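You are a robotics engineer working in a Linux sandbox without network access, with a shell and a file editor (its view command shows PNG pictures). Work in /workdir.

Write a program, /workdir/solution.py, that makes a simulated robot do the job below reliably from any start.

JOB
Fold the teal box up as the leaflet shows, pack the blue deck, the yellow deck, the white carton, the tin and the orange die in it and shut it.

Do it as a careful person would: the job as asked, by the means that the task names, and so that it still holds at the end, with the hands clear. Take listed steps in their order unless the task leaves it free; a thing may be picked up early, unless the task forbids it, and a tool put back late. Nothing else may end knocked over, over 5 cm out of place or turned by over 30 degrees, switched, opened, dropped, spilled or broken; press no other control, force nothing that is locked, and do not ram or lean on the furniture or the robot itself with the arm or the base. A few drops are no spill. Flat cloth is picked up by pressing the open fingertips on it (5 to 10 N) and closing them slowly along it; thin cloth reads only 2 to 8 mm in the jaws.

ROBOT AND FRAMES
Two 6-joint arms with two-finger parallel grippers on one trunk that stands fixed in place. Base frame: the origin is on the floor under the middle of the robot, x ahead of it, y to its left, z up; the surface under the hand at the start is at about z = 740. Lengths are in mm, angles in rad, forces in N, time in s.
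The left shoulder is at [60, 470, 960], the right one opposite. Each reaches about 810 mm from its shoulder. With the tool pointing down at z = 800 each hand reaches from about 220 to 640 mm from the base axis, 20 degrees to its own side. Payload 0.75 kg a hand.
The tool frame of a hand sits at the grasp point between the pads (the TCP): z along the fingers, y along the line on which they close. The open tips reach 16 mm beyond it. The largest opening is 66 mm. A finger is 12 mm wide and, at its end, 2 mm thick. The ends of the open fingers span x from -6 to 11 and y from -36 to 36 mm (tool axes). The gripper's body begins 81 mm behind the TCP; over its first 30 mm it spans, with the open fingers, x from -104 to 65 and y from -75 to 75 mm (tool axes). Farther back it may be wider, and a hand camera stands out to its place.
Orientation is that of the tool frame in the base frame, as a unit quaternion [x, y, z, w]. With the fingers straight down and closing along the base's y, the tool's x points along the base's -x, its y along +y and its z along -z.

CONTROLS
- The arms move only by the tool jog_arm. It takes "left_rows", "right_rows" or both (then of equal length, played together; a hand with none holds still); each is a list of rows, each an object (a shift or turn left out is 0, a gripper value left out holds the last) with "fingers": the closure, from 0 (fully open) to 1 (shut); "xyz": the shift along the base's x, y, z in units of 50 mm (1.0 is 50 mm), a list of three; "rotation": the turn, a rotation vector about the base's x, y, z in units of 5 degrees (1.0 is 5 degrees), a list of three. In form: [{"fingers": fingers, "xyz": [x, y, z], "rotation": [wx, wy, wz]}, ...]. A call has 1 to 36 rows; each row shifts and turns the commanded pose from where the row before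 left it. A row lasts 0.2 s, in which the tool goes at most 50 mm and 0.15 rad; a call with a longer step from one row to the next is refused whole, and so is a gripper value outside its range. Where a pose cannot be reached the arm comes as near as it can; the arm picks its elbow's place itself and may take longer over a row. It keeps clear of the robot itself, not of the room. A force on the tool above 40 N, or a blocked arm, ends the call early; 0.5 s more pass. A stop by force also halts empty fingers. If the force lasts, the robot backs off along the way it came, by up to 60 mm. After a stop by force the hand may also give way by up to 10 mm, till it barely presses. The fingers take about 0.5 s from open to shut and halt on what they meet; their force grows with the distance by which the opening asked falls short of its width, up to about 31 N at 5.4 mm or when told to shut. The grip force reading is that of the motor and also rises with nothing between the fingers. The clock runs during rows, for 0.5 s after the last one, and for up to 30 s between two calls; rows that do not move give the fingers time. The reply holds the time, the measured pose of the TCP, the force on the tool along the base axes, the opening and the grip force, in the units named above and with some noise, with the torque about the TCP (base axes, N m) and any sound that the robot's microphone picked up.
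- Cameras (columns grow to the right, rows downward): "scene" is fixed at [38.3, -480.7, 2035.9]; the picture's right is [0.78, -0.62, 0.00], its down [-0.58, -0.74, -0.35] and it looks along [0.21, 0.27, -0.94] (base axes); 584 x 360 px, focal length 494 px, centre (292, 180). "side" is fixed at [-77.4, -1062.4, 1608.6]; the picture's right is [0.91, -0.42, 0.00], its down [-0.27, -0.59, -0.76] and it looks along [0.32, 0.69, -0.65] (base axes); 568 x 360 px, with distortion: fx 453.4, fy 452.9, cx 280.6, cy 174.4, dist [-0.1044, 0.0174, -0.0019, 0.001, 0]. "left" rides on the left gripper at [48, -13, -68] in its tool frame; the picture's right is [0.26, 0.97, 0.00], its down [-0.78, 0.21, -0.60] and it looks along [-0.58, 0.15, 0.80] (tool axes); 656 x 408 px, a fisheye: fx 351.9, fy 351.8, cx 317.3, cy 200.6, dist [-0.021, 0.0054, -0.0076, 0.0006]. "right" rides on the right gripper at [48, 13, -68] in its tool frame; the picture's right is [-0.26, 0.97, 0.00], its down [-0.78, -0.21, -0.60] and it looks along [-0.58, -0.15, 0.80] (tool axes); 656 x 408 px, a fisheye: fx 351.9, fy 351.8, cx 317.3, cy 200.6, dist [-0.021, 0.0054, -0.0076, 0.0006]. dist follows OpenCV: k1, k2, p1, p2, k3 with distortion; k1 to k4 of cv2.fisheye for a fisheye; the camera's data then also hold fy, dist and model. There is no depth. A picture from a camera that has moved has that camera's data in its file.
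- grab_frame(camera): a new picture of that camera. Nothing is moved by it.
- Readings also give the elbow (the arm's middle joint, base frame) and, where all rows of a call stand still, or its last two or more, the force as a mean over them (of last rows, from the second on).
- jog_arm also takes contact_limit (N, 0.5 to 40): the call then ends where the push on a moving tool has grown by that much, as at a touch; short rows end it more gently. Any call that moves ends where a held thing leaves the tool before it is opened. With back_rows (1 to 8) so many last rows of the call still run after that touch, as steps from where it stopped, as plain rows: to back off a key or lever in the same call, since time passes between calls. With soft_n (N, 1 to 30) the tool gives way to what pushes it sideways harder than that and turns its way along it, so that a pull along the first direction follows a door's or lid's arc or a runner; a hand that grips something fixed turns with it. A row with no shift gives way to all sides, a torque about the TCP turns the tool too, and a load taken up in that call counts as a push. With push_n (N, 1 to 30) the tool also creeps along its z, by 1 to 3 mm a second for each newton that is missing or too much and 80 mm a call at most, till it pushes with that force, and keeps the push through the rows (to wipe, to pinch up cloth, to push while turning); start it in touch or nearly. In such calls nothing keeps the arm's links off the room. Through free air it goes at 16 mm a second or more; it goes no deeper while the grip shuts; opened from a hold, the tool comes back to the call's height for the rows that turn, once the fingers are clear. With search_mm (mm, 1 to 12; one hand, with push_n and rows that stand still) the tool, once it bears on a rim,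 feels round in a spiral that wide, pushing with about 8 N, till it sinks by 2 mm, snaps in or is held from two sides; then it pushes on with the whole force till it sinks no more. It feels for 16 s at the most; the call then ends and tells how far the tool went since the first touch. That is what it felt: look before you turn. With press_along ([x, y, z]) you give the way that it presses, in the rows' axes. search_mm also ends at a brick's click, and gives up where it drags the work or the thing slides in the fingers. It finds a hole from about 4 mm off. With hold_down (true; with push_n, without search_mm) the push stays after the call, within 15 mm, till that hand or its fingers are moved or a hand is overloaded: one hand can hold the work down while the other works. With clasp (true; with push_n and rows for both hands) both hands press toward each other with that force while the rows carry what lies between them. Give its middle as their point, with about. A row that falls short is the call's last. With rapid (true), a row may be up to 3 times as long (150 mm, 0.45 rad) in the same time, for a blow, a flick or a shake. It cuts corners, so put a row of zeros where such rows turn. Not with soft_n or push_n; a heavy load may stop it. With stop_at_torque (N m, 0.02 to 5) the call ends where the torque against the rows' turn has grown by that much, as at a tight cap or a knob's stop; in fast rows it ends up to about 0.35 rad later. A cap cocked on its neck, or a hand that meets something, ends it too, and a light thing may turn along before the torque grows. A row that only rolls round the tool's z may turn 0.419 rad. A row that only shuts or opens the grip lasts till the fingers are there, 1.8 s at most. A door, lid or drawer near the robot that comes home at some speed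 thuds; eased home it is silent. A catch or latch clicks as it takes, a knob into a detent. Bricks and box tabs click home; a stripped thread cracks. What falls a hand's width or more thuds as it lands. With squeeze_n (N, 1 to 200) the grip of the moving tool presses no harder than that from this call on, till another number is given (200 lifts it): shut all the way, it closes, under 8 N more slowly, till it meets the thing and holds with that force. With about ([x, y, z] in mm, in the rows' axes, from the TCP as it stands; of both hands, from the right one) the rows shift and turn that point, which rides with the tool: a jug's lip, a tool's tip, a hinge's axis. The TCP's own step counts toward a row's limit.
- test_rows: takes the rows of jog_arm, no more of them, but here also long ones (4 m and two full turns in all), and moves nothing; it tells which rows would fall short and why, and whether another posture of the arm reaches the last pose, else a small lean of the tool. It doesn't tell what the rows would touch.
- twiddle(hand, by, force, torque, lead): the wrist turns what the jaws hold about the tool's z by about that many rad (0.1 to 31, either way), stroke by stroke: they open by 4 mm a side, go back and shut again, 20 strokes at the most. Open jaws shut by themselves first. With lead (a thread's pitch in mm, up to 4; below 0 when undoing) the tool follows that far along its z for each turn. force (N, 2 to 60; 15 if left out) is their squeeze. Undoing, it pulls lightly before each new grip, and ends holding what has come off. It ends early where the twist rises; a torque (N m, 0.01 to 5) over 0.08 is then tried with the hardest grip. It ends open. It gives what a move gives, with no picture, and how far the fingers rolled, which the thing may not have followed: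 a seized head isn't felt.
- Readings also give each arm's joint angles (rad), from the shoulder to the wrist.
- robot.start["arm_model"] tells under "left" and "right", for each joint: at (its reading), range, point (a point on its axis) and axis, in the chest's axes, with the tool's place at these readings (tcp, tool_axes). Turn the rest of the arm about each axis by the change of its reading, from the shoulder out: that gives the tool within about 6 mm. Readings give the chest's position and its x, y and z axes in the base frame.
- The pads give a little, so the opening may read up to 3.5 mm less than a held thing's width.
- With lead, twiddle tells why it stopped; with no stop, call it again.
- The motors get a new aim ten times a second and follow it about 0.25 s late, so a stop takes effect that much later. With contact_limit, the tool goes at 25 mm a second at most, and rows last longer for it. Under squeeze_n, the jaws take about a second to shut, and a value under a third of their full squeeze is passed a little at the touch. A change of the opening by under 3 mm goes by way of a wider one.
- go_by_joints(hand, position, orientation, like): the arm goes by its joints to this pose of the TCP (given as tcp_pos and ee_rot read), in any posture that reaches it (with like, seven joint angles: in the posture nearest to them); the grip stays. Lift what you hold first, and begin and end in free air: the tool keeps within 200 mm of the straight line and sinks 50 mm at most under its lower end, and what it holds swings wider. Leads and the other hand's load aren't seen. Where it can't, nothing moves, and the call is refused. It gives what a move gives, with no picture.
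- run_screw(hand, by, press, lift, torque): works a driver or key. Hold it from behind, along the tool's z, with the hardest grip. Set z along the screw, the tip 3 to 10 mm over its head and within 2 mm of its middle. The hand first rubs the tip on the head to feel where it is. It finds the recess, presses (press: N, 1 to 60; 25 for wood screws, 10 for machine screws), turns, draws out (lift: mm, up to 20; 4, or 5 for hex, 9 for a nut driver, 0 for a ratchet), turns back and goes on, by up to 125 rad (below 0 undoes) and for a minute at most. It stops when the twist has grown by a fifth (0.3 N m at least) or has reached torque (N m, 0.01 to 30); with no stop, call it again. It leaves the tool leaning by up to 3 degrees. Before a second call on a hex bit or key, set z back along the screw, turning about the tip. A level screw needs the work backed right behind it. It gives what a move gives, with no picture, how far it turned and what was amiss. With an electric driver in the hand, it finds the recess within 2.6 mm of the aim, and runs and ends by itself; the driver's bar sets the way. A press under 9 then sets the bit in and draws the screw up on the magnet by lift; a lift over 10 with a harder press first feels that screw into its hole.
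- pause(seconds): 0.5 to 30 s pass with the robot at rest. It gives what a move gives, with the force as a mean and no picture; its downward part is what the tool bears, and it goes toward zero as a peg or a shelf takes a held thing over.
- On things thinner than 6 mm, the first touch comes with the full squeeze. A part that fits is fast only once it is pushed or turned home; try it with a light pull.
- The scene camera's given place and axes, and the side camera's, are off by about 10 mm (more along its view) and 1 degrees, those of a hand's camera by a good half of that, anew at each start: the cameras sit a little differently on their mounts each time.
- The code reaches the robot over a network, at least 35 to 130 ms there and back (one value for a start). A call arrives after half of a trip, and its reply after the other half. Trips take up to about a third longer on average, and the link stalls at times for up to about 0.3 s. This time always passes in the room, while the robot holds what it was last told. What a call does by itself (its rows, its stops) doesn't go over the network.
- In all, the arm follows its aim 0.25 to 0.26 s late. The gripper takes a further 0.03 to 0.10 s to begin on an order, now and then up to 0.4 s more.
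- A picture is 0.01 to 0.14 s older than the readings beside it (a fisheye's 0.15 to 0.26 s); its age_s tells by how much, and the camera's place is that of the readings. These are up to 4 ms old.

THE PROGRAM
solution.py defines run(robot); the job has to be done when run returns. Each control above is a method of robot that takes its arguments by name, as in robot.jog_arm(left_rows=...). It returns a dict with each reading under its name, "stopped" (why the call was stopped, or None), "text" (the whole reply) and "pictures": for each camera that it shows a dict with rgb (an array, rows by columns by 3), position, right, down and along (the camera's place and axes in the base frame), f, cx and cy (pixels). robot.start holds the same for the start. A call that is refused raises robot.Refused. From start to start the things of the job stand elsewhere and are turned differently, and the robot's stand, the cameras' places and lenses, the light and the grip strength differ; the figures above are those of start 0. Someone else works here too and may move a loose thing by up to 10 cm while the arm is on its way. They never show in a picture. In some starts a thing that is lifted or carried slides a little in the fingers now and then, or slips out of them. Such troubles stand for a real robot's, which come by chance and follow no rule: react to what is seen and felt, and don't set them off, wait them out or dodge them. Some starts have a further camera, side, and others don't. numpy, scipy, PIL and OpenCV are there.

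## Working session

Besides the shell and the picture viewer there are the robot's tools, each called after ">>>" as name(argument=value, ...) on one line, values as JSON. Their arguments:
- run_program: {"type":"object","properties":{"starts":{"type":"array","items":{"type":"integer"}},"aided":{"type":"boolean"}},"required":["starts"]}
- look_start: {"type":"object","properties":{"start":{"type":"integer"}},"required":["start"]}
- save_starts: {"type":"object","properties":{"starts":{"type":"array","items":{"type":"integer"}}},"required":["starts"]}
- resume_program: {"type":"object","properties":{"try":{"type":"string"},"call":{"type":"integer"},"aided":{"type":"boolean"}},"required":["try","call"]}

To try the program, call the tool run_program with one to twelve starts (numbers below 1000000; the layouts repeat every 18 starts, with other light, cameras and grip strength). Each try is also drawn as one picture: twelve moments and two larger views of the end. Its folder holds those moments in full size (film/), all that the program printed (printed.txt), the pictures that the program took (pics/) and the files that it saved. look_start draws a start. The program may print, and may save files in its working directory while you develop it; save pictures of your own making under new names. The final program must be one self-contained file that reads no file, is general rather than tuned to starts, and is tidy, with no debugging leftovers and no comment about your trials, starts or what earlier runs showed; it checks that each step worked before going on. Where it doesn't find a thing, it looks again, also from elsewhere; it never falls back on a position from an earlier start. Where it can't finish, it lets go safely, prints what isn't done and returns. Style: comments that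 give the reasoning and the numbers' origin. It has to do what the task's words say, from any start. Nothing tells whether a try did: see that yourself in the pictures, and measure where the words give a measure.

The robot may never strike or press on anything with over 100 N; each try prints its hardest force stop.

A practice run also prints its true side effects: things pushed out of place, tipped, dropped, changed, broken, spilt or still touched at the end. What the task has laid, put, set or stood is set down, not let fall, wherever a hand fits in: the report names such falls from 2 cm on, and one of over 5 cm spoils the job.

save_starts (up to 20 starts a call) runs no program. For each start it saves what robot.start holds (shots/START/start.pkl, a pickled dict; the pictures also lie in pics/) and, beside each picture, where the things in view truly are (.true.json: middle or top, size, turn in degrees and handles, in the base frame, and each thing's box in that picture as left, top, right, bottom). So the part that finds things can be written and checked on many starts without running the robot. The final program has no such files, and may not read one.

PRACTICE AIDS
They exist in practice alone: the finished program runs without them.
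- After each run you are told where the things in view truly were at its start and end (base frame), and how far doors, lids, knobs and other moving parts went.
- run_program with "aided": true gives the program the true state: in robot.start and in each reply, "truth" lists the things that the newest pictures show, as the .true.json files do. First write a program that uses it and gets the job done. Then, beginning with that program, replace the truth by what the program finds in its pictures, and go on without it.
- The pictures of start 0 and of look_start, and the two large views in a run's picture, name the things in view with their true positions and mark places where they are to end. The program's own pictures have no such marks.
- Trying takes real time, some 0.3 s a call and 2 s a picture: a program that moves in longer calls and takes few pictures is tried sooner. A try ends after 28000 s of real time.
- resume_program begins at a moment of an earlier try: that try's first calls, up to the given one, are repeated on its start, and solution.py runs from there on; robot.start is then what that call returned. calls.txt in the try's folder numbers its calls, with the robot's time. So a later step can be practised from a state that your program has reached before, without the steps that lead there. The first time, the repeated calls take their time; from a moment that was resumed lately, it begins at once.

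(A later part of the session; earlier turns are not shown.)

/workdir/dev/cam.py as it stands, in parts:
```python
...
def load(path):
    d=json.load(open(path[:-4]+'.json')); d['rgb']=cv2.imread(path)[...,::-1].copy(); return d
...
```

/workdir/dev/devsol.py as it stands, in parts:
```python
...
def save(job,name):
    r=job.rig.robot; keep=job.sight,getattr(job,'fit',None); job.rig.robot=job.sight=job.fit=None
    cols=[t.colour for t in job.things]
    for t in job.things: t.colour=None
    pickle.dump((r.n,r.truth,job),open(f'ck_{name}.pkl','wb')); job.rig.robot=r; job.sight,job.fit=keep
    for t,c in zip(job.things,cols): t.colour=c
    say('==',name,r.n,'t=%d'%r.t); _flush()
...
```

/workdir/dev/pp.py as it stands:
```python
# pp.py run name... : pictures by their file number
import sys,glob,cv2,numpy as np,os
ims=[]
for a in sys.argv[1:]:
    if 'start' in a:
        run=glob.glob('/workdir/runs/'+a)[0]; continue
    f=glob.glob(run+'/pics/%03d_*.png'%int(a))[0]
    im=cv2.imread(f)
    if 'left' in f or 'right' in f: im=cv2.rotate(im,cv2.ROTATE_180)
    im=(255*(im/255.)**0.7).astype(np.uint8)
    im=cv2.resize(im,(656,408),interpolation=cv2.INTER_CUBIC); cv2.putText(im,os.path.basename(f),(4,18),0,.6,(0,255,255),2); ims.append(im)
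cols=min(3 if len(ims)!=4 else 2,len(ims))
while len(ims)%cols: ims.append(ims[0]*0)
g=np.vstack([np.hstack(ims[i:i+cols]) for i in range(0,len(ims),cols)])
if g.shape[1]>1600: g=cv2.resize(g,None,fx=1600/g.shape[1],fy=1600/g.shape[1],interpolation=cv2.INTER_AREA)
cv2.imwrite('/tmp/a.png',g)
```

```bash
cd /workdir; cat src/g_fold.py; ls; ls -d runs/*084* 2>/dev/null
```

```text
# ---------------------------------------------------------------- folding

class Section:
    """An upright plane across a crease at (x, y) of the box: u runs outward from it, z up from the table.
    The hand closes within the plane, with its camera to the given side, and may lean out of it."""

    def __init__(self, box, x, y, outward, camera, lean=0.0):
        self.origin, self.out, self.lean = box.at(x, y), box.R @ unit([*outward, 0]), lean
        self.side = np.sign(np.cross(self.out, -EZ) @ box.R @ [*camera, 0])

    def at(self, u, z):
        return self.origin + u * self.out + z * EZ

    def local(self, p):
        return vec((p - self.origin) @ self.out, p[2] - TABLE)

    def pose(self, u, z, tilt, opening, finger=0, ask=None, push=0, step=5.0, inward=0):
        """The outer fingertip (finger = 1), the inner one (-1) or their middle (0) at (u, z). A positive
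        tilt leans the hand inward, which raises the outer finger. To squeeze, ask for less than the
        opening. The push is downward, inward is one against u."""
        across = cosd(tilt) * self.out + sind(tilt) * EZ
        R = tool(sind(tilt) * self.out - cosd(tilt) * EZ, self.side * across)
        p = self.at(u, z) - finger * across * opening / 2 - R[:, 2] * TIP_HALF * abs(sind(self.lean))
        return Pose(p, R @ turn(EY, -self.lean),
                    opening if ask is None else ask, -push * EZ - inward * self.out, step)

    def holding(self, angle, r, opening=0.0, lift=0.0, step=5.0):
        """The fingers along a panel that stands at this angle, their tips r from the crease."""
        return self.pose(r * cosd(angle), CARD / 2 + r * sind(angle) + lift, angle - 90, opening, step=step)

    def tip(self, arm, finger):
        """Where a fingertip of that arm is, as (u, z)."""
        return self.local(arm.p + finger * self.side * arm.R[:, 1] * arm.opening / 2)


class Slipped(Failed):
    """A stroke was cut short, or the card has left the fingers."""


class Lever:
    """One hand raising a side wall of the loose blank: the inner fingertip pins the floor a little inside
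    the crease, and the outer finger works on the wall's cut edge. All forces stay between the two fingers.

    The edge is only 2.5 mm high and holds by friction alone, which needs a squeeze of about 7 N along the
    panel. The pin has to press down about three times as hard, or it slides."""

    def __init__(self, rig, hand, cut, width):
        self.rig, self.hand, self.arm, self.cut, self.width = rig, hand, rig.arms[hand], cut, width
        self.pin = None       # the inner fingertip's u
        self.behind = None    # how far inside the crease it stands on the card
        self.last = None      # the last pose; the next stroke starts there, as the soft arm lags under load
        self.level = -2.0     # the tilt with one fingertip on the card and one on the table

    def pose(self, tilt, span, squeeze=0.0, push=15, step=1.5, inward=0):
        # Tilted, the finger stands on the far corner of its 2 mm end.
        return self.cut.pose(self.pin - 2 * (1 - cosd(tilt)), CARD + 2 * sind(max(tilt, 0)), tilt, span, -1,
                             ask=span - squeeze, push=push, step=step, inward=inward)

    def move(self, poses, rest=0, **options):
        if self.rig.move(self.hand, poses, begin=self.last, rest=rest, **options):
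            raise Slipped("a stroke on a side wall was stopped")
        self.last = poses[-1]

    def span(self, tilt, angle):
        """The opening at which the outer finger meets the edge of a panel at this angle."""
        return self.behind * cosd(tilt) + self.width * cosd(angle - tilt)

    def seat(self):
        """Sets the outer fingertip on the table beside a flat panel. Closing at a slight tilt
        brings the inner one down on the blank, which it draws up to the outer one."""
        cut, arm, edge = self.cut, self.arm, self.width + 8
        down = [cut.pose(edge + 1, z, -4.5, OPEN, 1, step=s) for z, s in ((60, 30), (6, 12))]
        self.rig.travel(self.hand, down, within=1.5)
        self.move([cut.pose(edge + 1, 0, -4.5, OPEN, 1, push=18, step=2)], squeeze_n=4.5)
        # The true tilt is known to a degree only, so it is raised bit by bit till the fingers halt on the
        # edge, short of the 16 mm by which they are told to close.
        for self.level in np.arange(-3, -0.5, 0.35):
            both = cut.pose(edge, 0, self.level, OPEN, 1, push=18, step=0.5)
            shut = cut.pose(edge, 0, self.level, OPEN - 11, 1, ask=OPEN - 16, push=18, step=0.8)
            self.move([cut.pose(edge, 0, -4.5, arm.opening, 1, push=18),
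                       cut.pose(edge, 0, -4.5, OPEN, 1, push=18, step=2), both, both, shut], rest=2)
            dbg('.%.0f/%.0f' % (OPEN - arm.opening, arm.grip))
            if arm.opening > OPEN - 13.3 or 'MOCK' in globals():
                self.pin = edge - arm.opening - 5
                return
        raise Slipped("the fingers find no hold on the flat blank")

    def lift(self):
        """The first stroke, in one gentle move, as the finger has only the card's thickness to hold on to.
        Tells whether the edge is still squeezed."""
        wide, poses = self.arm.opening, []
        for tilt in (*np.arange(self.level, 5.5), 8, 12, 16):
            poses.append(self.pose(tilt, wide, 8, push=20, step=1))
            self.pin -= 0.5
        self.move(poses, squeeze_n=8)
        self.behind, self.level = self.arm.opening - self.width + 1, self.level + 0.3
        dbg('b%.0f/%.0f' % (self.behind, self.arm.grip))
        return self.arm.grip > 1.5 and self.arm.opening > wide - 6

    def wrench(self, push):
        """A firmer first stroke, for an edge that slips off in the gentle one: the hand presses
        harder, and draws the outer finger against the edge while it rocks."""
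        self.seat()
        wide, poses = self.arm.opening, []
        self.pin += 5
        for k, tilt in enumerate((self.level, -1, 1, 4, 8, 12, 16, 20)):
            span = (wide - WALL) * cosd(tilt) + WALL * cosd(0.3 * tilt + 3)
            self.pin -= 2.5 if k > 1 else 0.5
            poses.append(self.pose(tilt, span, np.interp(k, (0, 2, 7), (2.5, 5, 15)), np.interp(k, (0, 2), (22, push)),
                                   99, np.interp(k, (0, 2), (3, 10))))
        self.move(poses, squeeze_n=16)
        self.move([self.pose(20, self.arm.opening, push=9, step=3)])
        self.release(20)

    def meet(self, rest):
        """Takes a raised edge: the outer finger shoves the blank along by a little, which
        makes the distance from the edge to the pin exact."""
        cut = self.cut
        reach = self.width * cosd(rest) + CARD / 2 * sind(rest)
        self.behind = min(25.0, OPEN - 2 - reach)
        wide, z = reach + self.behind, np.interp(rest, (6, 15), (1.5, 3))
        self.pin = -self.behind - 1
        down = [cut.pose(reach + 7, h, -3, wide, 1, step=s) for h, s in ((75, 30), (z + 2, 12))]
        self.rig.travel(self.hand, down, within=2)
        self.move([cut.pose(reach - 1, z, -3, wide, 1, step=2), self.pose(-1, wide),
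                   self.pose(-1, wide, 7, push=21)], rest=2, squeeze_n=5)
        dbg('meet%.0f'%(self.arm.opening - wide))
        self.behind += self.arm.opening - wide

    def rock(self, rest, tilts, squeeze):
        """Rocks the hand over with the panel's edge squeezed: the edge sticks to the finger.
        Returns the panel's angle, or None where the edge got away."""
        depth = self.width * sind(rest - self.level) - self.behind * sind(self.level)
        poses = []
        for t in tilts:
            angle = t + np.degrees(np.arcsin(min((self.behind * sind(t) + depth) / self.width, 0.85)))
            # The command creeps inward, which keeps the outer finger drawn against the edge.
            self.pin -= 1.5 if t == 2 else 0.3
            poses.append(self.pose(t, self.span(t, angle), 7, push=21 + t / 8, step=2))
        self.move(poses, squeeze_n=squeeze)
        dbg('r%.0f:%.0f/%.0f'%(angle,self.arm.opening - self.span(t, angle),self.arm.grip))
        return angle if self.arm.grip > 1.5 else None

    def bite(self, tilt, rest):
        """Lets the panel spring back, and takes its edge again, farther up the finger."""
        level = self.level + rest / 8
        self.move([self.pose(tilt, self.arm.opening, 3, push=9, step=3), self.pose(tilt, OPEN, push=9, step=2),
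                   self.pose(level, OPEN, step=4), self.pose(level, OPEN),
                   self.pose(level, self.span(level, rest), 7, push=21)], rest=2, squeeze_n=5)
        self.behind += self.arm.opening - self.span(level, rest)

    def release(self, tilt):
        """Opens slowly, so that the panel springs back without throwing the blank aside."""
        spans = np.linspace(self.arm.opening, 60, 5)[1:]
        self.move([self.pose(tilt, span) for span in spans] + [self.pose(5, OPEN, step=5)])

    def prise(self, rest):
        """Gives a panel that lies (nearly) flat a lasting bend. Each stroke leaves its edge higher, so the
        next one takes it farther up the finger and bends it more."""
        tilt = None
        if rest < 10:
            self.seat()
            tilt, rest = 16, 7
            if not self.lift():
                return self.release(tilt)
        else:
            self.meet(rest)
        for _ in range(3):
            if tilt:
                self.bite(tilt, rest)
            tilt = 24
            angle = self.rock(rest, (2, *range(8, tilt + 1, 4)), 7)
            rest = max(rest, 0.56 * (angle - 12)) if angle else rest
            if rest > 24 or self.behind < 6:
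                break
        self.release(tilt)

    def turn_over(self, rest):
        """Takes a panel that stands at 20 degrees or more past the upright."""
        self.meet(rest)
        self.rock(rest, (2, 8, 12, 16), 7)
        # Tilted, the push on the pin closes the fingers by itself, so the motor has to ease off.
        self.rock(rest, range(18, 39, 4), 3.5)
        spans = np.linspace(self.arm.opening, 0.75 * self.behind * cosd(38), 10)[1:]
        self.move([self.pose(38, s, 1, push=22) for s in spans], rest=2, squeeze_n=8)
        self.release(38)


def let_go(rig, hand, up=50.0, opening=OPEN):
    """Takes the push off, opens slowly and goes up."""
    arm = rig.arms[hand]
    p, R = arm.p, arm.R
    rig.move(hand, [Pose(p + 2 * EZ, R, step=4), Pose(p + 4 * EZ, R, opening, step=0.7), Pose(p + up * EZ, R, step=15)])


def back_off(rig, hand):
    """Takes a hand out of whatever it is in: back along its fingers, then up."""
    arm = rig.arms[hand]
    p, R = arm.p, arm.R
    with suppress(Failed):
        rig.move(hand, [Pose(p + 2 * EZ, R, min(arm.opening + 10, OPEN), step=1)], rest=2, squeeze_n=200)
        rig.move(hand, [Pose(p - 60 * R[:, 2], R, step=10)])
    top, R, _ = arm.fk(arm.raised(arm.true_q, TABLE + 130))
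    with suppress(Failed):
        rig.move(hand, [Pose(top, R, OPEN, step=15)])


class OutOfReach(Failed):
    """Found in planning, before the hand has moved."""


def first(arm, ways):
    """The choice of the first of these (choice, poses) that the arm can follow: with room to spare in its
    joints, if there is such a one."""
    ways = list(ways)
    for margin in (0.08, 0.02):
        for choice, poses in ways:
            if arm.reaches(poses, margin):
                return choice
    raise OutOfReach(f"the {arm.name} hand can't reach its work")


class Grip:
    """A hand's pinch on a standing wall, by which it carries the box or holds it down. It keeps to the box
    as its own hand has seen it. The fingertips are so high (tips) over the table."""

    def __init__(self, rig, hand, box, x, y, camera, lean, tips=14):
        self.rig, self.hand, self.box = rig, hand, box
        self.x, self.y, self.camera, self.lean, self.tips, self.wall = x, y, camera, lean, tips, 89.0

    def cut(self, box=None):
        if abs(self.x) == SIDE_X:
            return Section(box or self.box, self.x, self.y, (self.x, 0), (0, self.camera), self.lean)
        return Section(box or self.box, self.x, self.y, (0, self.y), (self.camera, 0), self.lean)

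    def pose(self, up=0.0, opening=0.0, push=0.0, step=8.0, box=None):
        return self.cut(box).pose(13 * cosd(self.wall), self.tips + up, self.wall - 90, opening, push=push, step=step)

    @property
    def holds(self):
        """Empty jaws shut to 0; on the card they read about 2 mm."""
        return self.rig.arms[self.hand].opening > 0.7 or 'MOCK' in globals()

    def check(self):
        if not self.holds:
            raise Slipped("the box has slipped out of the fingers")

    def hold(self, up=0.0, push=0.0, step=8.0):
        """Lifts the box by so much, or presses it down."""
        self.check()
        self.rig.move(self.hand, [self.pose(up, push=push, step=step)])
        self.check()

    def renew(self):
        """Lets the box drop flat, should it have tilted in the fingers, and holds it down again."""
        self.check()
        again = [self.pose()] + [self.pose(0, 18)] * 3 + [self.pose()] * 4
        self.rig.move(self.hand, again + [self.pose(push=10), self.pose(push=20)])
        self.check()

    def take(self):
        self.rig.travel(self.hand, [self.pose(60, 46, step=30), self.pose(0, 46, step=12)], within=2.5)
        self.rig.move(self.hand, [self.pose()], rest=3, squeeze_n=200)

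    def carry(self, *place):
        """Takes the box to a place, just clear of the table."""
        start, self.box = self.box, self.box.moved(*place)
        way = [self.pose(4, box=start.toward(self.box, s)) for s in (0, 0.33, 0.67, 1)]
        self.rig.move(self.hand, way + [self.pose()])
__pycache__
build.sh
dev
exp
final.sh
pics
runs
shots
solution.py
src
start0
runs/084_start7003
runs/084_start7023
runs/084_start7044
runs/084_start7064
runs/084_start7086
runs/084_start7107
runs/084_start7120
runs/084_start7144
runs/084_start7150
runs/084_start7178
runs/084_start7187
runs/084_start7200
```

```bash
cd /workdir; ls runs/084_start7120 runs/084_start7120/film; ls runs/084_start7120/pics | tr '\n' ' '; sed -n 196,240p runs/084_start7120/calls.txt | cut -c1-260; cat runs/084_start7120/printed.txt | head -20; sed -n 1,200p src/h_job.py
```

```text
runs/084_start7120:
calls.txt
film
film.png
pics
printed.txt
solution.py

runs/084_start7120/film:
00_0s.png
01_52s.png
02_112s.png
03_201s.png
04_318s.png
05_511s.png
06_798s.png
07_862s.png
08_1065s.png
09_1318s.png
10_1444s.png
11_1746s.png
000_left.json 000_left.png 000_right.json 000_right.png 000_scene.json 000_scene.png 000_side.json 000_side.png 004_scene.json 004_scene.png 006_left.json 006_left.png 009_left.json 009_left.png 011_left.json 011_left.png 014_left.json 014_left.png 018_right.json 018_right.png 021_right.json 021_right.png 023_right.json 023_right.png 026_right.json 026_right.png 029_right.json 029_right.png 031_scene.json 031_scene.png 032_scene.json 032_scene.png 035_right.json 035_right.png 043_right.json 043_right.png 045_right.json 045_right.png 059_right.json 059_right.png 084_right.json 084_right.png 096_right.json 096_right.png 107_right.json 107_right.png 109_right.json 109_right.png 125_right.json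 125_right.png 135_right.json 135_right.png 145_right.json 145_right.png 155_right.json 155_right.png 164_right.json 164_right.png 174_right.json 174_right.png 183_right.json 183_right.png 190_left.json 190_left.png 201_left.json 201_left.png 204_left.json 204_left.png 219_left.json 219_left.png 233_left.json 233_left.png 248_left.json 248_left.png 262_left.json 262_left.png 276_left.json 276_left.png 296_left.json 296_left.png 310_left.json 310_left.png 318_right.json 318_right.png 319_scene.json 319_scene.png 321_right.json 321_right.png 322_scene.json 322_scene.png 324_right.json 324_right.png 325_scene.json 325_scene.png 327_right.json 327_right.png 328_scene.json 328_scene.png 330_right.json 330_right.png 337_left.json 337_left.png 351_left.json 351_left.png 370_left.json 370_left.png 388_left.json 388_left.png 407_left.json 407_left.png 425_left.json 425_left.png 443_left.json 443_left.png 462_left.json 462_left.png 470_right.json 470_right.png 471_scene.json 471_scene.png 473_right.json 473_right.png 474_scene.json 474_scene.png 476_right.json 476_right.png 477_scene.json 477_scene.png 479_right.json 479_right.png 480_scene.json 480_scene.png 482_right.json 482_right.png 489_left.json 489_left.png 502_left.json 502_left.png 516_left.json 516_left.png 535_left.json 535_left.png 549_left.json 549_left.png 563_left.json 563_left.png 580_left.json 580_left.png 595_left.json 595_left.png 196 614.7 s jog_arm
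197 616.1 s jog_arm
198 619.5 s jog_arm
199 621.7 s jog_arm
200 625.3 s jog_arm
201 627.5 s jog_arm
202 630.9 s jog_arm
203 633.1 s jog_arm
204 634.5 s jog_arm
205 636.7 s jog_arm
206 636.8 s grab_frame
207 642.2 s jog_arm
208 645.6 s jog_arm
209 646.8 s jog_arm
210 651.4 s jog_arm
211 655.2 s jog_arm
212 657.3 s jog_arm
213 661.1 s jog_arm
214 663.5 s jog_arm
215 667.3 s jog_arm
216 669.7 s jog_arm
217 671.1 s jog_arm
218 673.3 s jog_arm
219 673.4 s grab_frame
220 678.8 s jog_arm
221 682.2 s jog_arm
222 683.9 s jog_arm
223 688.8 s jog_arm
224 692.8 s jog_arm
225 695.0 s jog_arm
226 698.6 s jog_arm
227 700.8 s jog_arm
228 704.6 s jog_arm
229 706.8 s jog_arm
230 708.2 s jog_arm
231 710.4 s jog_arm
232 710.5 s grab_frame
233 715.9 s jog_arm
234 719.3 s jog_arm
235 720.5 s jog_arm
236 724.4 s jog_arm
237 725.6 s jog_arm
238 729.2 s jog_arm
239 734.4 s jog_arm
240 743.4 s jog_arm
Stopped, as the front wall would not roll over. Not done: roll the front wall over; set the back ears square; raise the back wall and the lid; fold the lid's wings; fold the tuck flap; set the box beside the board; pack the things; shut the lid; leave the board in its place and the hands clear.


# ---------------------------------------------------------------- holding and moving the box

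class Handling(Watch):
    """Makes room on the table, holds and carries the box, and recovers from a failed step."""

    grip = None           # by which a hand holds the box
    load = None           # the hand that carries a thing, and the way to put that back
    board_home = None     # where the board was, if it had to be moved

    @property
    def near_x(self):
        """The nearest place for the folded box: the hands keep off the robot's stand, and the box's
        middle stays well on the table."""
        return max(350, self.table_edge + 60)

    @property
    def blank_y(self):
        """The place for the blank. It ends 175 mm from its middle, and a finger needs 40 mm more."""
        return min(self.board_edge - 215, -175)

    @property
    def front_place(self):
        """The place at which the left hand reaches the front wall best, with the board clear of it."""
        return 388, min(self.board_edge - 122, -100), 0

    @property
    def gape(self):
        """How far the lid stands open, in degrees."""
        return 180 - self.box.angle["back"] - self.box.angle["lid"]

    @property
    def grip_z(self):
        """How high the fingertips hold a wall: above the things, once any may be in the box."""
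        return 33 if any(thing.goes for thing in self.things) else 14

    def front_cut(self, x, lean=0):
        return Section(self.box, x, END_Y, (0, 1), (-1, 0), lean)

    def back_cut(self, x):
        return Section(self.box, x, -END_Y, (0, -1), (-1, 0))

    def stand_off(self, hand):
        """Takes a hand away from over the box, to its own side."""
        s = SIDE[hand]
        if s * self.box.local(self.rig.arms[hand].p)[1] < 220:
            self.go(hand, [Pose(self.box.at(-20, s * 260, 230), self.box.R @ tool((0, -0.55 * s, -1), EY), OPEN)])

    def take_hold(self, hand, spots, place, later=lambda grip: []):
        """Pinches a wall at the first of these spots from which the later poses are in reach too,
        and carries the box to a place."""
        for _ in range(3):
            if not self.grip:
                grips = (Grip(self.rig, hand, self.box, *spot) for spot in spots)
                ways = ((g, [g.pose(60), g.pose(), g.pose(box=Box(*place)), *later(g)]) for g in grips)
                self.grip = first(self.rig.arms[hand], ways)
                self.grip.take()
            if self.grip.holds:
                self.grip.carry(*place)
                self.box = self.box.moved(*place)
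            if self.grip.holds:
                return self.grip
            self.release()
            self.survey(hand)
        raise Failed("the box can't be held")

    def release(self):
        """Sets the box down, if a hand still holds it, and lets go of it."""
        grip, self.grip = self.grip, None
        if grip:
            if grip.holds:
                self.rig.move(grip.hand, [grip.pose()])
            let_go(self.rig, grip.hand, 75, 44)

    def square(self, x):
        """Sets the loose box straight, by whichever side wall is in reach."""
        spots = [(s * SIDE_X, -10, camera, -camera * lean)
                 for lean in (0, 15, 25, 35) for s in (1, -1) for camera in (-1, 1)]
        self.take_hold("right", spots, (x, self.blank_y, 0))
        self.release()
        self.survey("right", moved=(12, 4))

    def hold_side(self, *places):
        """The right hand takes the near side wall and carries the box to the first of these places.
        It leans to the back, which leaves the front to the left hand."""
        def take():
            return self.take_hold("right", [(-SIDE_X, -30, 1, lean) for lean in (-34, -38, -30, -15)], places[0],
                                  lambda grip: [grip.cut(Box(*place)).holding(78, 13) for place in places])
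        try:
            return take()
        except OutOfReach:
            self.square(395)
            return take()

    def hold_front(self, *place, spots=(-45,)):
        """The left hand takes the front wall at one of these spots along it, and carries the box to a place."""
        self.stand_off("right")
        return self.take_hold("left", [(x, 78, -1, lean, self.grip_z) for x in spots for lean in (10, 18, 25)], place)

    def pin(self, along=(0.25, -0.4, -1), spots=(-30,), look=False):
        """The left fingertips press on the top of the front wall, which is 7 mm wide, at the first of
        these spots along it that is in reach."""
        def way():
            ways = [[Pose(self.box.at(x, 78, z), self.box.R @ tool(along, k * EX), opening, -push * EZ, step)
                     for z, opening, push, step in ((80, OPEN * look, 0, 30), (50, 0, 0, 8), (45, 0, 22, 1.5))]
                    for x in spots for k in (1, -1)]
            return first(self.left, ((w, w) for w in ways))
        for _ in range(3):
            if look:
                self.approach("left", lambda: way()[0])
            self.go("left", way()[:2], within=2)
            self.rig.move("left", way()[2:], rest=3)
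            self.note("left")
            # Beside the wall, the push of 22 N would take them down to about 23 mm.
            if self.box.local(self.left.p)[2] > 33:
                return
            back_off(self.rig, "left")
            look = True
        raise Failed("the fingertips slide off the front wall")

    def shove(self, hand, start, end, z):
        """Pushes something away from the hand's side with both open fingertips, from their
        leading edge at start to end. At z = 0 they press lightly on the table, so as not to ride up."""
        ahead = -SIDE[hand] * EY
        back = end - 15 * ahead[:2]
        path = (start, 70, 30), (start, 6, 12), (start, 0, 2), (end, 0, 6), (back, 4, 8), (back, 70, 20)
        ways = [[Pose(vec(*p, TABLE + z + up + TIP_HALF * sind(lean)) - TIP_HALF * ahead,
                      tool(sind(lean) * ahead - cosd(lean) * EZ, k * EX), OPEN, -6 * EZ * (z + up == 0), step)
                 for p, up, step in path] for lean in (15, 25, 35, 45) for k in (1, -1)]
        way = first(self.rig.arms[hand], ((w, w) for w in ways))
        self.go(hand, way[:2], within=1.5)
        self.rig.move(hand, way[2:])

    def make_room(self):
        """The left arm reaches the front wall only with the box at y = -140 or so at the farthest.
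        A board that lies in the way of that is pushed aside for the time being."""
        for _ in range(3):
            if self.board_edge < -15:
                middle = self.board.mean(0)
                self.board_home = middle if self.board_home is None else self.board_home
                self.shove("right", vec(middle[0], self.board_edge - 20), vec(middle[0] - 10, 32), 0)
                self.map_table()
        if self.board_edge < -15:
            raise Failed("the board would not slide aside")

    def put_board_back(self):
        """To within 25 mm, half of what is allowed. The shut box is pushed out of its way first."""
        for _ in range(4):
            self.map_board()
            shift = self.board_home - self.board.mean(0)
            if np.linalg.norm(shift) < 25:
                return
            front, edge = self.box.at(0, END_Y)[:2], self.board_edge + shift[1]
            if front[1] > edge - 10:
                self.shove("left", front + (0, 20), vec(front[0], edge - 20), 22)
                self.box = self.box.moved(self.box.x, edge - 20 - END_Y, self.box.yaw)
                self.survey("left")
            far = self.board[np.argsort(self.board[:, 1])[2:]].mean(0)
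            self.shove("left", far + (0, 20), far + shift, 0)
        raise Failed("the board would not slide back")

    def put_back(self):
        """Sets the thing in the hand down where it was taken from."""
        (hand, way), self.load = self.load, None
        arm = self.rig.arms[hand]
        top = arm.fk(arm.raised(arm.true_q, way[0].p[2] + 10))[0]
        self.rig.move(hand, [Pose(top, arm.R, step=10), *way], loaded=True, rest=2)

    def withdraw(self):
        """Sets down what is held, and takes both hands off the work."""
        if self.load:
            with suppress(Failed):
                self.put_back()
        for hand, arm in self.rig.arms.items():
            if arm.p[2] < TABLE + 220 and not (self.grip and self.grip.hand == hand):
                back_off(self.rig, hand)
        with suppress(Failed):
            self.release()

    def attempt(self, step, creases):
        """Does a step. Where it fails, the hands let go, the box is measured afresh with the
        creases that the step works on in doubt, and the step goes on from what is seen."""
        for tries in range(3):
            try:
                if tries and creases:
                    self.stand_off("left")
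                    self.expect({name: (self.box.angle[name], 25) for name in creases})
                    self.survey("right", (0, -60, 30), (40, 15))
                return step(self)
            except Failed as trouble:
                dbg('RETRY', trouble, '\n')
                reason = trouble
                self.withdraw()
        raise reason


# ---------------------------------------------------------------- the leaflet's pictures 2 to 6

class Walls(Handling):
```

```bash
cd /workdir; python3 dev/pp.py 084_start7120 183 190 201 204 219 233 >/dev/null 2>&1 || python3 dev/pp.py runs/084_start7120 183 190 201 204 219 233; python3 - <<'E'
from PIL import Image
import glob
fs=['runs/084_start7120/film/'+f for f in ('06_798s.png','07_862s.png','08_1065s.png','09_1318s.png','10_1444s.png','11_1746s.png')]
ims=[Image.open(f) for f in fs]
print([i.size for i in ims])
w,h=ims[0].size
M=Image.new('RGB',(w*3,h*2))
for k,i in enumerate(ims): M.paste(i,(k%3*w,k//3*h))
M.save('/tmp/b.png')
E
```

```text
[(640, 400), (640, 400), (640, 400), (640, 400), (640, 400), (640, 400)]
```

View /tmp/a.png

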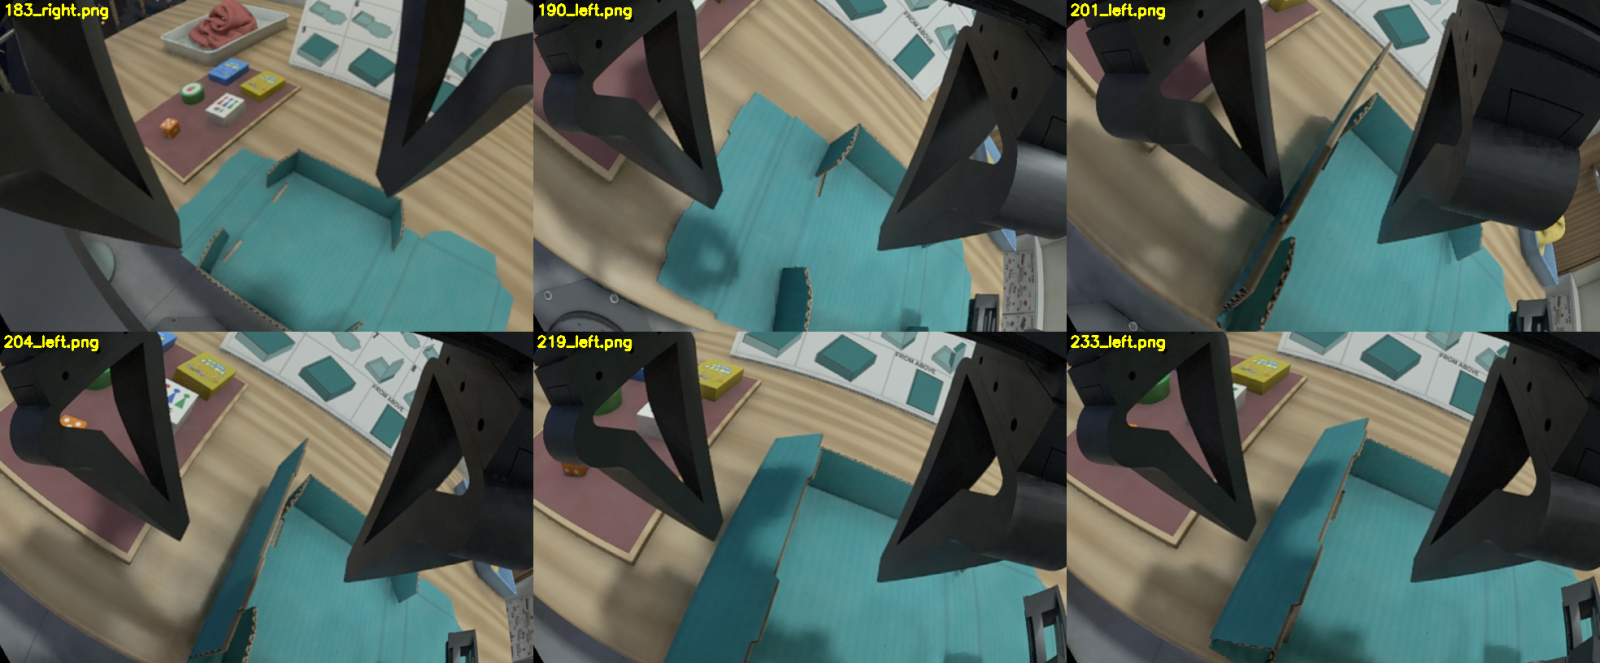

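View /tmp/b.png

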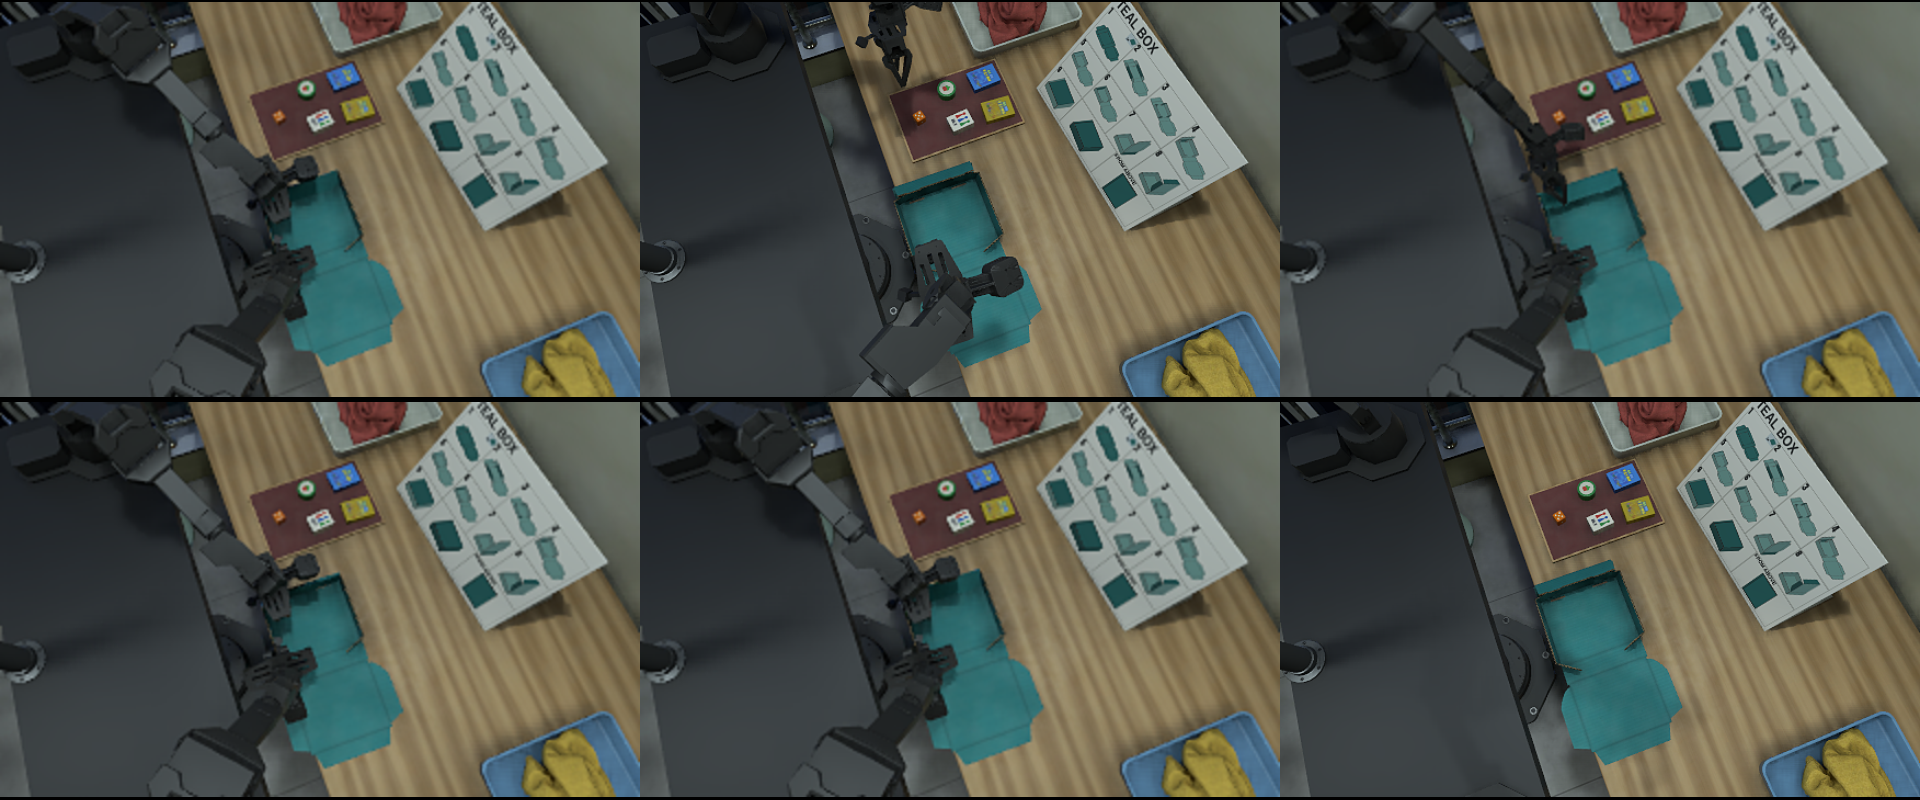

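```bash
cd /workdir; grep -n "table_edge" src/*.py; grep -n "renew" src/*.py; cat dev/mockall.sh; python3 - <<'E'
import json,glob
for s in range(18):
    fs=glob.glob(f'shots/{s}/pics/*scene.true.json')
    if not fs: print(s,'none'); continue
    t=json.load(open(fs[0]))
    if s==0: print(str(t)[:900])
E
grep -h -o "edge[ =:]*[0-9.-]*" runs/07[0-9]_start*/printed.txt 2>/dev/null | head -5; for d in runs/07[0-9]_start* runs/08[0-3]_start*; do n=${d##*start}; echo "$((n%18)) $d $(head -c 200 $d/printed.txt | head -2 | tr '\n' ' ')"; done | sort -n | cut -c1-200 | awk '$1==10 || $1==15' | head
```

```text
src/e_see.py:371:def table_edge(sight):
src/e_see.py:378:def search_thing(sight, thing, foot, reach, table_edge):
src/e_see.py:388:        on_table = plan.places[..., 0] > table_edge + 20
src/f_watch.py:64:        self.sight = self.board = self.board_edge = self.table_edge = None
src/f_watch.py:135:        self.table_edge = table_edge(self.sight)
src/f_watch.py:139:        dbg('edge', self.table_edge)
src/f_watch.py:212:        place, share = max((search_thing(self.sight, thing, thing.foot, far, self.table_edge) for far in (reach, 20)),
src/f_watch.py:216:            place, share = search_thing(self.sight, thing, foot, 20, self.table_edge)
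src/h_job.py:16:        return max(350, self.table_edge + 60)
src/h_job.py:286:                least = max(335, self.table_edge + 155 + 2 * k) if flat else 335
src/h_job.py:305:        self.side_wall(1, (max(390, self.table_edge + 172), self.blank_y, 0))
src/h_job.py:367:        grip = self.hold_side((max(395, self.table_edge + 112), min(self.board_edge - 215, -165), 0), end)
src/g_fold.py:256:    def renew(self):
src/h_job.py:512:        self.grip.renew()
#!/bin/bash
for s in ${@:-$(seq 0 17)}; do echo $s; done | xargs -P2 -I{} sh -c 'echo {} $(OMP_NUM_THREADS=1 python3 /workdir/dev/mock.py {} 2>&1 | grep -E "mock ok|noview|Error|Failed|, in " | tail -4 | sed "s/.*line //; s/sol.//" | tr "\n" " " | cut -c1-220)' | sort -n
{'time_s': 0.0, 'things': [{'name': 'teal box', 'centre': [360.0, -231.0, 741.0], 'size': [193.0, 163.0, 3.0], 'yaw': -180.0, 'tilt': 0, 'foot_top_z': [740.0, 743.0], 'box': [287, 161, 380, 239]}, {'name': 'blue deck', 'centre': [529.0, 149.0, 758.0], 'size': [53.0, 73.0, 19.0], 'yaw': -88.0, 'tilt': 0, 'foot_top_z': [749.0, 768.0], 'box': [279, 57, 310, 86]}, {'name': 'teal box inside', 'top': [360.0, -233.0, 743.0], 'size': [166.0, 126.0], 'yaw': -180.0}, {'name': 'yellow deck', 'centre': [528.0, 53.0, 758.0], 'size': [53.0, 73.0, 19.0], 'yaw': -95.0, 'tilt': 0, 'foot_top_z': [749.0, 768.0], 'box': [304, 80, 326, 101]}, {'name': 'white carton', 'centre': [428.0, 54.0, 762.0], 'size': [42.0, 56.0, 26.0], 'yaw': -86.0, 'tilt': 0, 'foot_top_z': [749.0, 775.0]}, {'name': 'tin', 'centre': [429.0, 150.0, 761.0], 'size': [47.0, 47.0, 24.0], 'yaw': -91.0, 'tilt': 0, 'foot_top_z': [749.0, 773.0
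10 runs/070_start10 
10 runs/071_start10 
10 runs/072_start10 FAILED wings the right arm can't reach [ 283. -293. 1272.] 
10 runs/073_start100 
10 runs/076_start1162 
10 runs/080_start5014 
10 runs/081_start6130 Stopped, as the left hand can't reach its work. Not done: pack the things; shut the lid; leave the board in its place and the hands clear. 
10 runs/083_start6130 
15 runs/070_start15 
15 runs/071_start15 
```

```bash
cd /workdir; sed -n 368,377p src/e_see.py; for d in runs/07[0-9]_start* runs/08[0-3]_start*; do n=${d##*start}; echo "$((n%18)) $(cat $d/*.txt $d/*.log 2>/dev/null | grep -a -o 'edge [0-9.]*' | head -1)"; done | sort -n | uniq | awk 'NF>1' | tr '\n' ';'; echo; for d in runs/083_start6130 runs/080_start5014 runs/076_start1162; do ls $d; cat $d/log.txt 2>/dev/null | grep -a -n "front_wall" -B1 -A1 | cut -c1-1500; done; cat dev/mock.py | head -50
```

```text
    return (plan.low + plan.cell * cv2.boxPoints((centre, np.add(size, 4), yaw))[:, ::-1]).astype(np.float32)


def table_edge(sight):
    """The x at which, seen from the robot, the grey floor gives way to the wood."""
    plan = Plan(sight, (150, -480), (360, 300), 4)
    wood = plan.of((sight.blue < -0.14) | sight.teal | maroon(sight)).sum(1) / (plan.known.sum(1) + 1)
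    return 150 + 4 * np.argmin(np.cumsum(wood - 0.5))


0 edge 230;0 edge 234;0 edge 238;0 edge 246;1 edge 226;1 edge 230;1 edge 234;2 edge 186;2 edge 190;3 edge 230;3 edge 234;4 edge 278;4 edge 282;4 edge 286;5 edge 226;5 edge 234;5 edge 238;6 edge 166;6 edge 170;6 edge 186;6 edge 190;7 edge 178;7 edge 182;7 edge 186;8 edge 234;9 edge 186;9 edge 198;10 edge 286;10 edge 290;11 edge 194;11 edge 202;12 edge 178;12 edge 182;13 edge 182;13 edge 186;14 edge 178;14 edge 182;14 edge 186;15 edge 182;15 edge 186;15 edge 190;16 edge 278;16 edge 282;16 edge 286;17 edge 190;17 edge 198;
calls.txt
ck_back_ears.pkl
ck_calibrate.pkl
ck_ears.pkl
ck_finish.pkl
ck_flap.pkl
ck_front_wall.pkl
ck_make_room.pkl
ck_pack.pkl
ck_raise_lid.pkl
ck_set_down.pkl
ck_shut.pkl
ck_side_walls.pkl
ck_wings.pkl
film
film.png
log.pkl
pics
printed.txt
solution.py
trace.txt
calls.txt
ck_back_ears.pkl
ck_calibrate.pkl
ck_ears.pkl
ck_finish.pkl
ck_flap.pkl
ck_front_wall.pkl
ck_make_room.pkl
ck_pack.pkl
ck_raise_lid.pkl
ck_set_down.pkl
ck_shut.pkl
ck_side_walls.pkl
ck_wings.pkl
film
film.png
log.pkl
pics
printed.txt
solution.py
trace.txt
calls.txt
ck_back_ears.pkl
ck_calibrate.pkl
ck_ears.pkl
ck_finish.pkl
ck_flap.pkl
ck_front_wall.pkl
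ck_make_room.pkl
ck_pack.pkl
ck_raise_lid.pkl
ck_set_down.pkl
ck_shut.pkl
ck_side_walls.pkl
ck_wings.pkl
film.png
log.pkl
printed.txt
solution.py
trace.txt
# dry run: perfect arms, truth for vision.  mock.py START
import sys,os,pickle,runpy,numpy as np,io,contextlib,json
os.makedirs('/tmp/mock',exist_ok=True); os.chdir('/tmp/mock')
G=runpy.run_path(os.environ.get('SOL','/workdir/solution.py')); G=G['run'].__globals__
s=int(sys.argv[1]); st=pickle.load(open(f'/workdir/shots/{s}/start.pkl','rb'))
th={}
for c in ['scene','side','left','right']:
    for t in json.load(open(f'/workdir/shots/{s}/pics/000_{c}.true.json'))['things']: th[t['name']]=t
SUM=[0,0]
class Rb:
    start=st
    class Refused(Exception): pass
    def __getattr__(s,n):
        def f(**k):
            for h in('left','right'):
                rows=k.get(h+'_rows',[]); SUM[0]+=len(rows); SUM[1]+=sum(np.abs(r['xyz']).sum()+np.abs(r['rotation']).sum()+r['fingers'] for r in rows); assert len(rows)<=36
                for r in rows: assert np.linalg.norm(r['xyz'])<1 and np.linalg.norm(r['rotation'])*5<8.59,r
            return dict(stopped=None,text='',pictures={k['camera']:st['pictures'][k['camera']]} if 'camera' in k else {})
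        return f
play=G['Rig'].play
def play2(self,plans,**o):
    r=play(self,plans,**o)
    for h in plans:
        a=self.arms[h]; a.q=a.order+a.droop(a.q)-a.slack-a.give(a.q,a.push); a.opening=a.opening_asked; a.grip=10
    return r
G['Rig'].play=play2; G['MOCK']=True; G['calibrate_mount']=lambda *a,**k:None; G['save']=lambda *a:None; G['Sight']=lambda v:None
W=G['Watch']
SH=np.array(eval(os.environ.get('SH','0,0')),float)
def cal(j):
    t=th['teal box']; j.box=G['Box'](*t['centre'][:2],G['wrap'](t['yaw']-180))
    j.board_edge=[2,14,4,8,158,-105,97,53,53,58,58,51,99,51,152,42,8,58][s]; j.table_edge=[232,230,182,232,282,226,182,182,230,186,286,186,186,186,182,186,286,190][s]
    for t in j.things: u=th[t.name]; t.foot=np.r_[u['centre'][:2]+SH,749.]; t.yaw=u['yaw']
    j.board_edge+=SH[1]; j.table_edge+=SH[0]; j.box.x+=SH[0]; j.box.y+=SH[1]
    j.park('left'); j.park('right')
    c=th.get('red parts board',th['white carton'])['centre']; j.board=np.array([[c[0]+SH[0]+a,j.board_edge+b] for a in (-100,100) for b in (0,300)],float)
def mt(j):
    d=12-j.board_edge; j.board_edge+=d; j.board[:,1]+=d
    for t in j.things: t.foot[1]+=d
def mb(j):
    j.park('left'); j.park('right'); j.maps=getattr(j,'maps',0)+1
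    if j.maps>1: j.board+=j.board_home-j.board.mean(0)
W.map_table=mt; W.map_board=mb
REAL={55:81,45:56,85:91}
def see(j,hand,*a,**k):
    for n,d in j.doubt.items():
        if d>=12 and 'side' not in n:
            a=j.box.angle[n]; j.box.angle[n]=72 if 'wing' in n and a==55 else 92 if 'back ear' in n and a>60 else REAL.get(a,a)
        j.doubt[n]=min(d,3)
    return True
W.calibrate=cal; W.see=see; W.locate=lambda *a,**k:True
```

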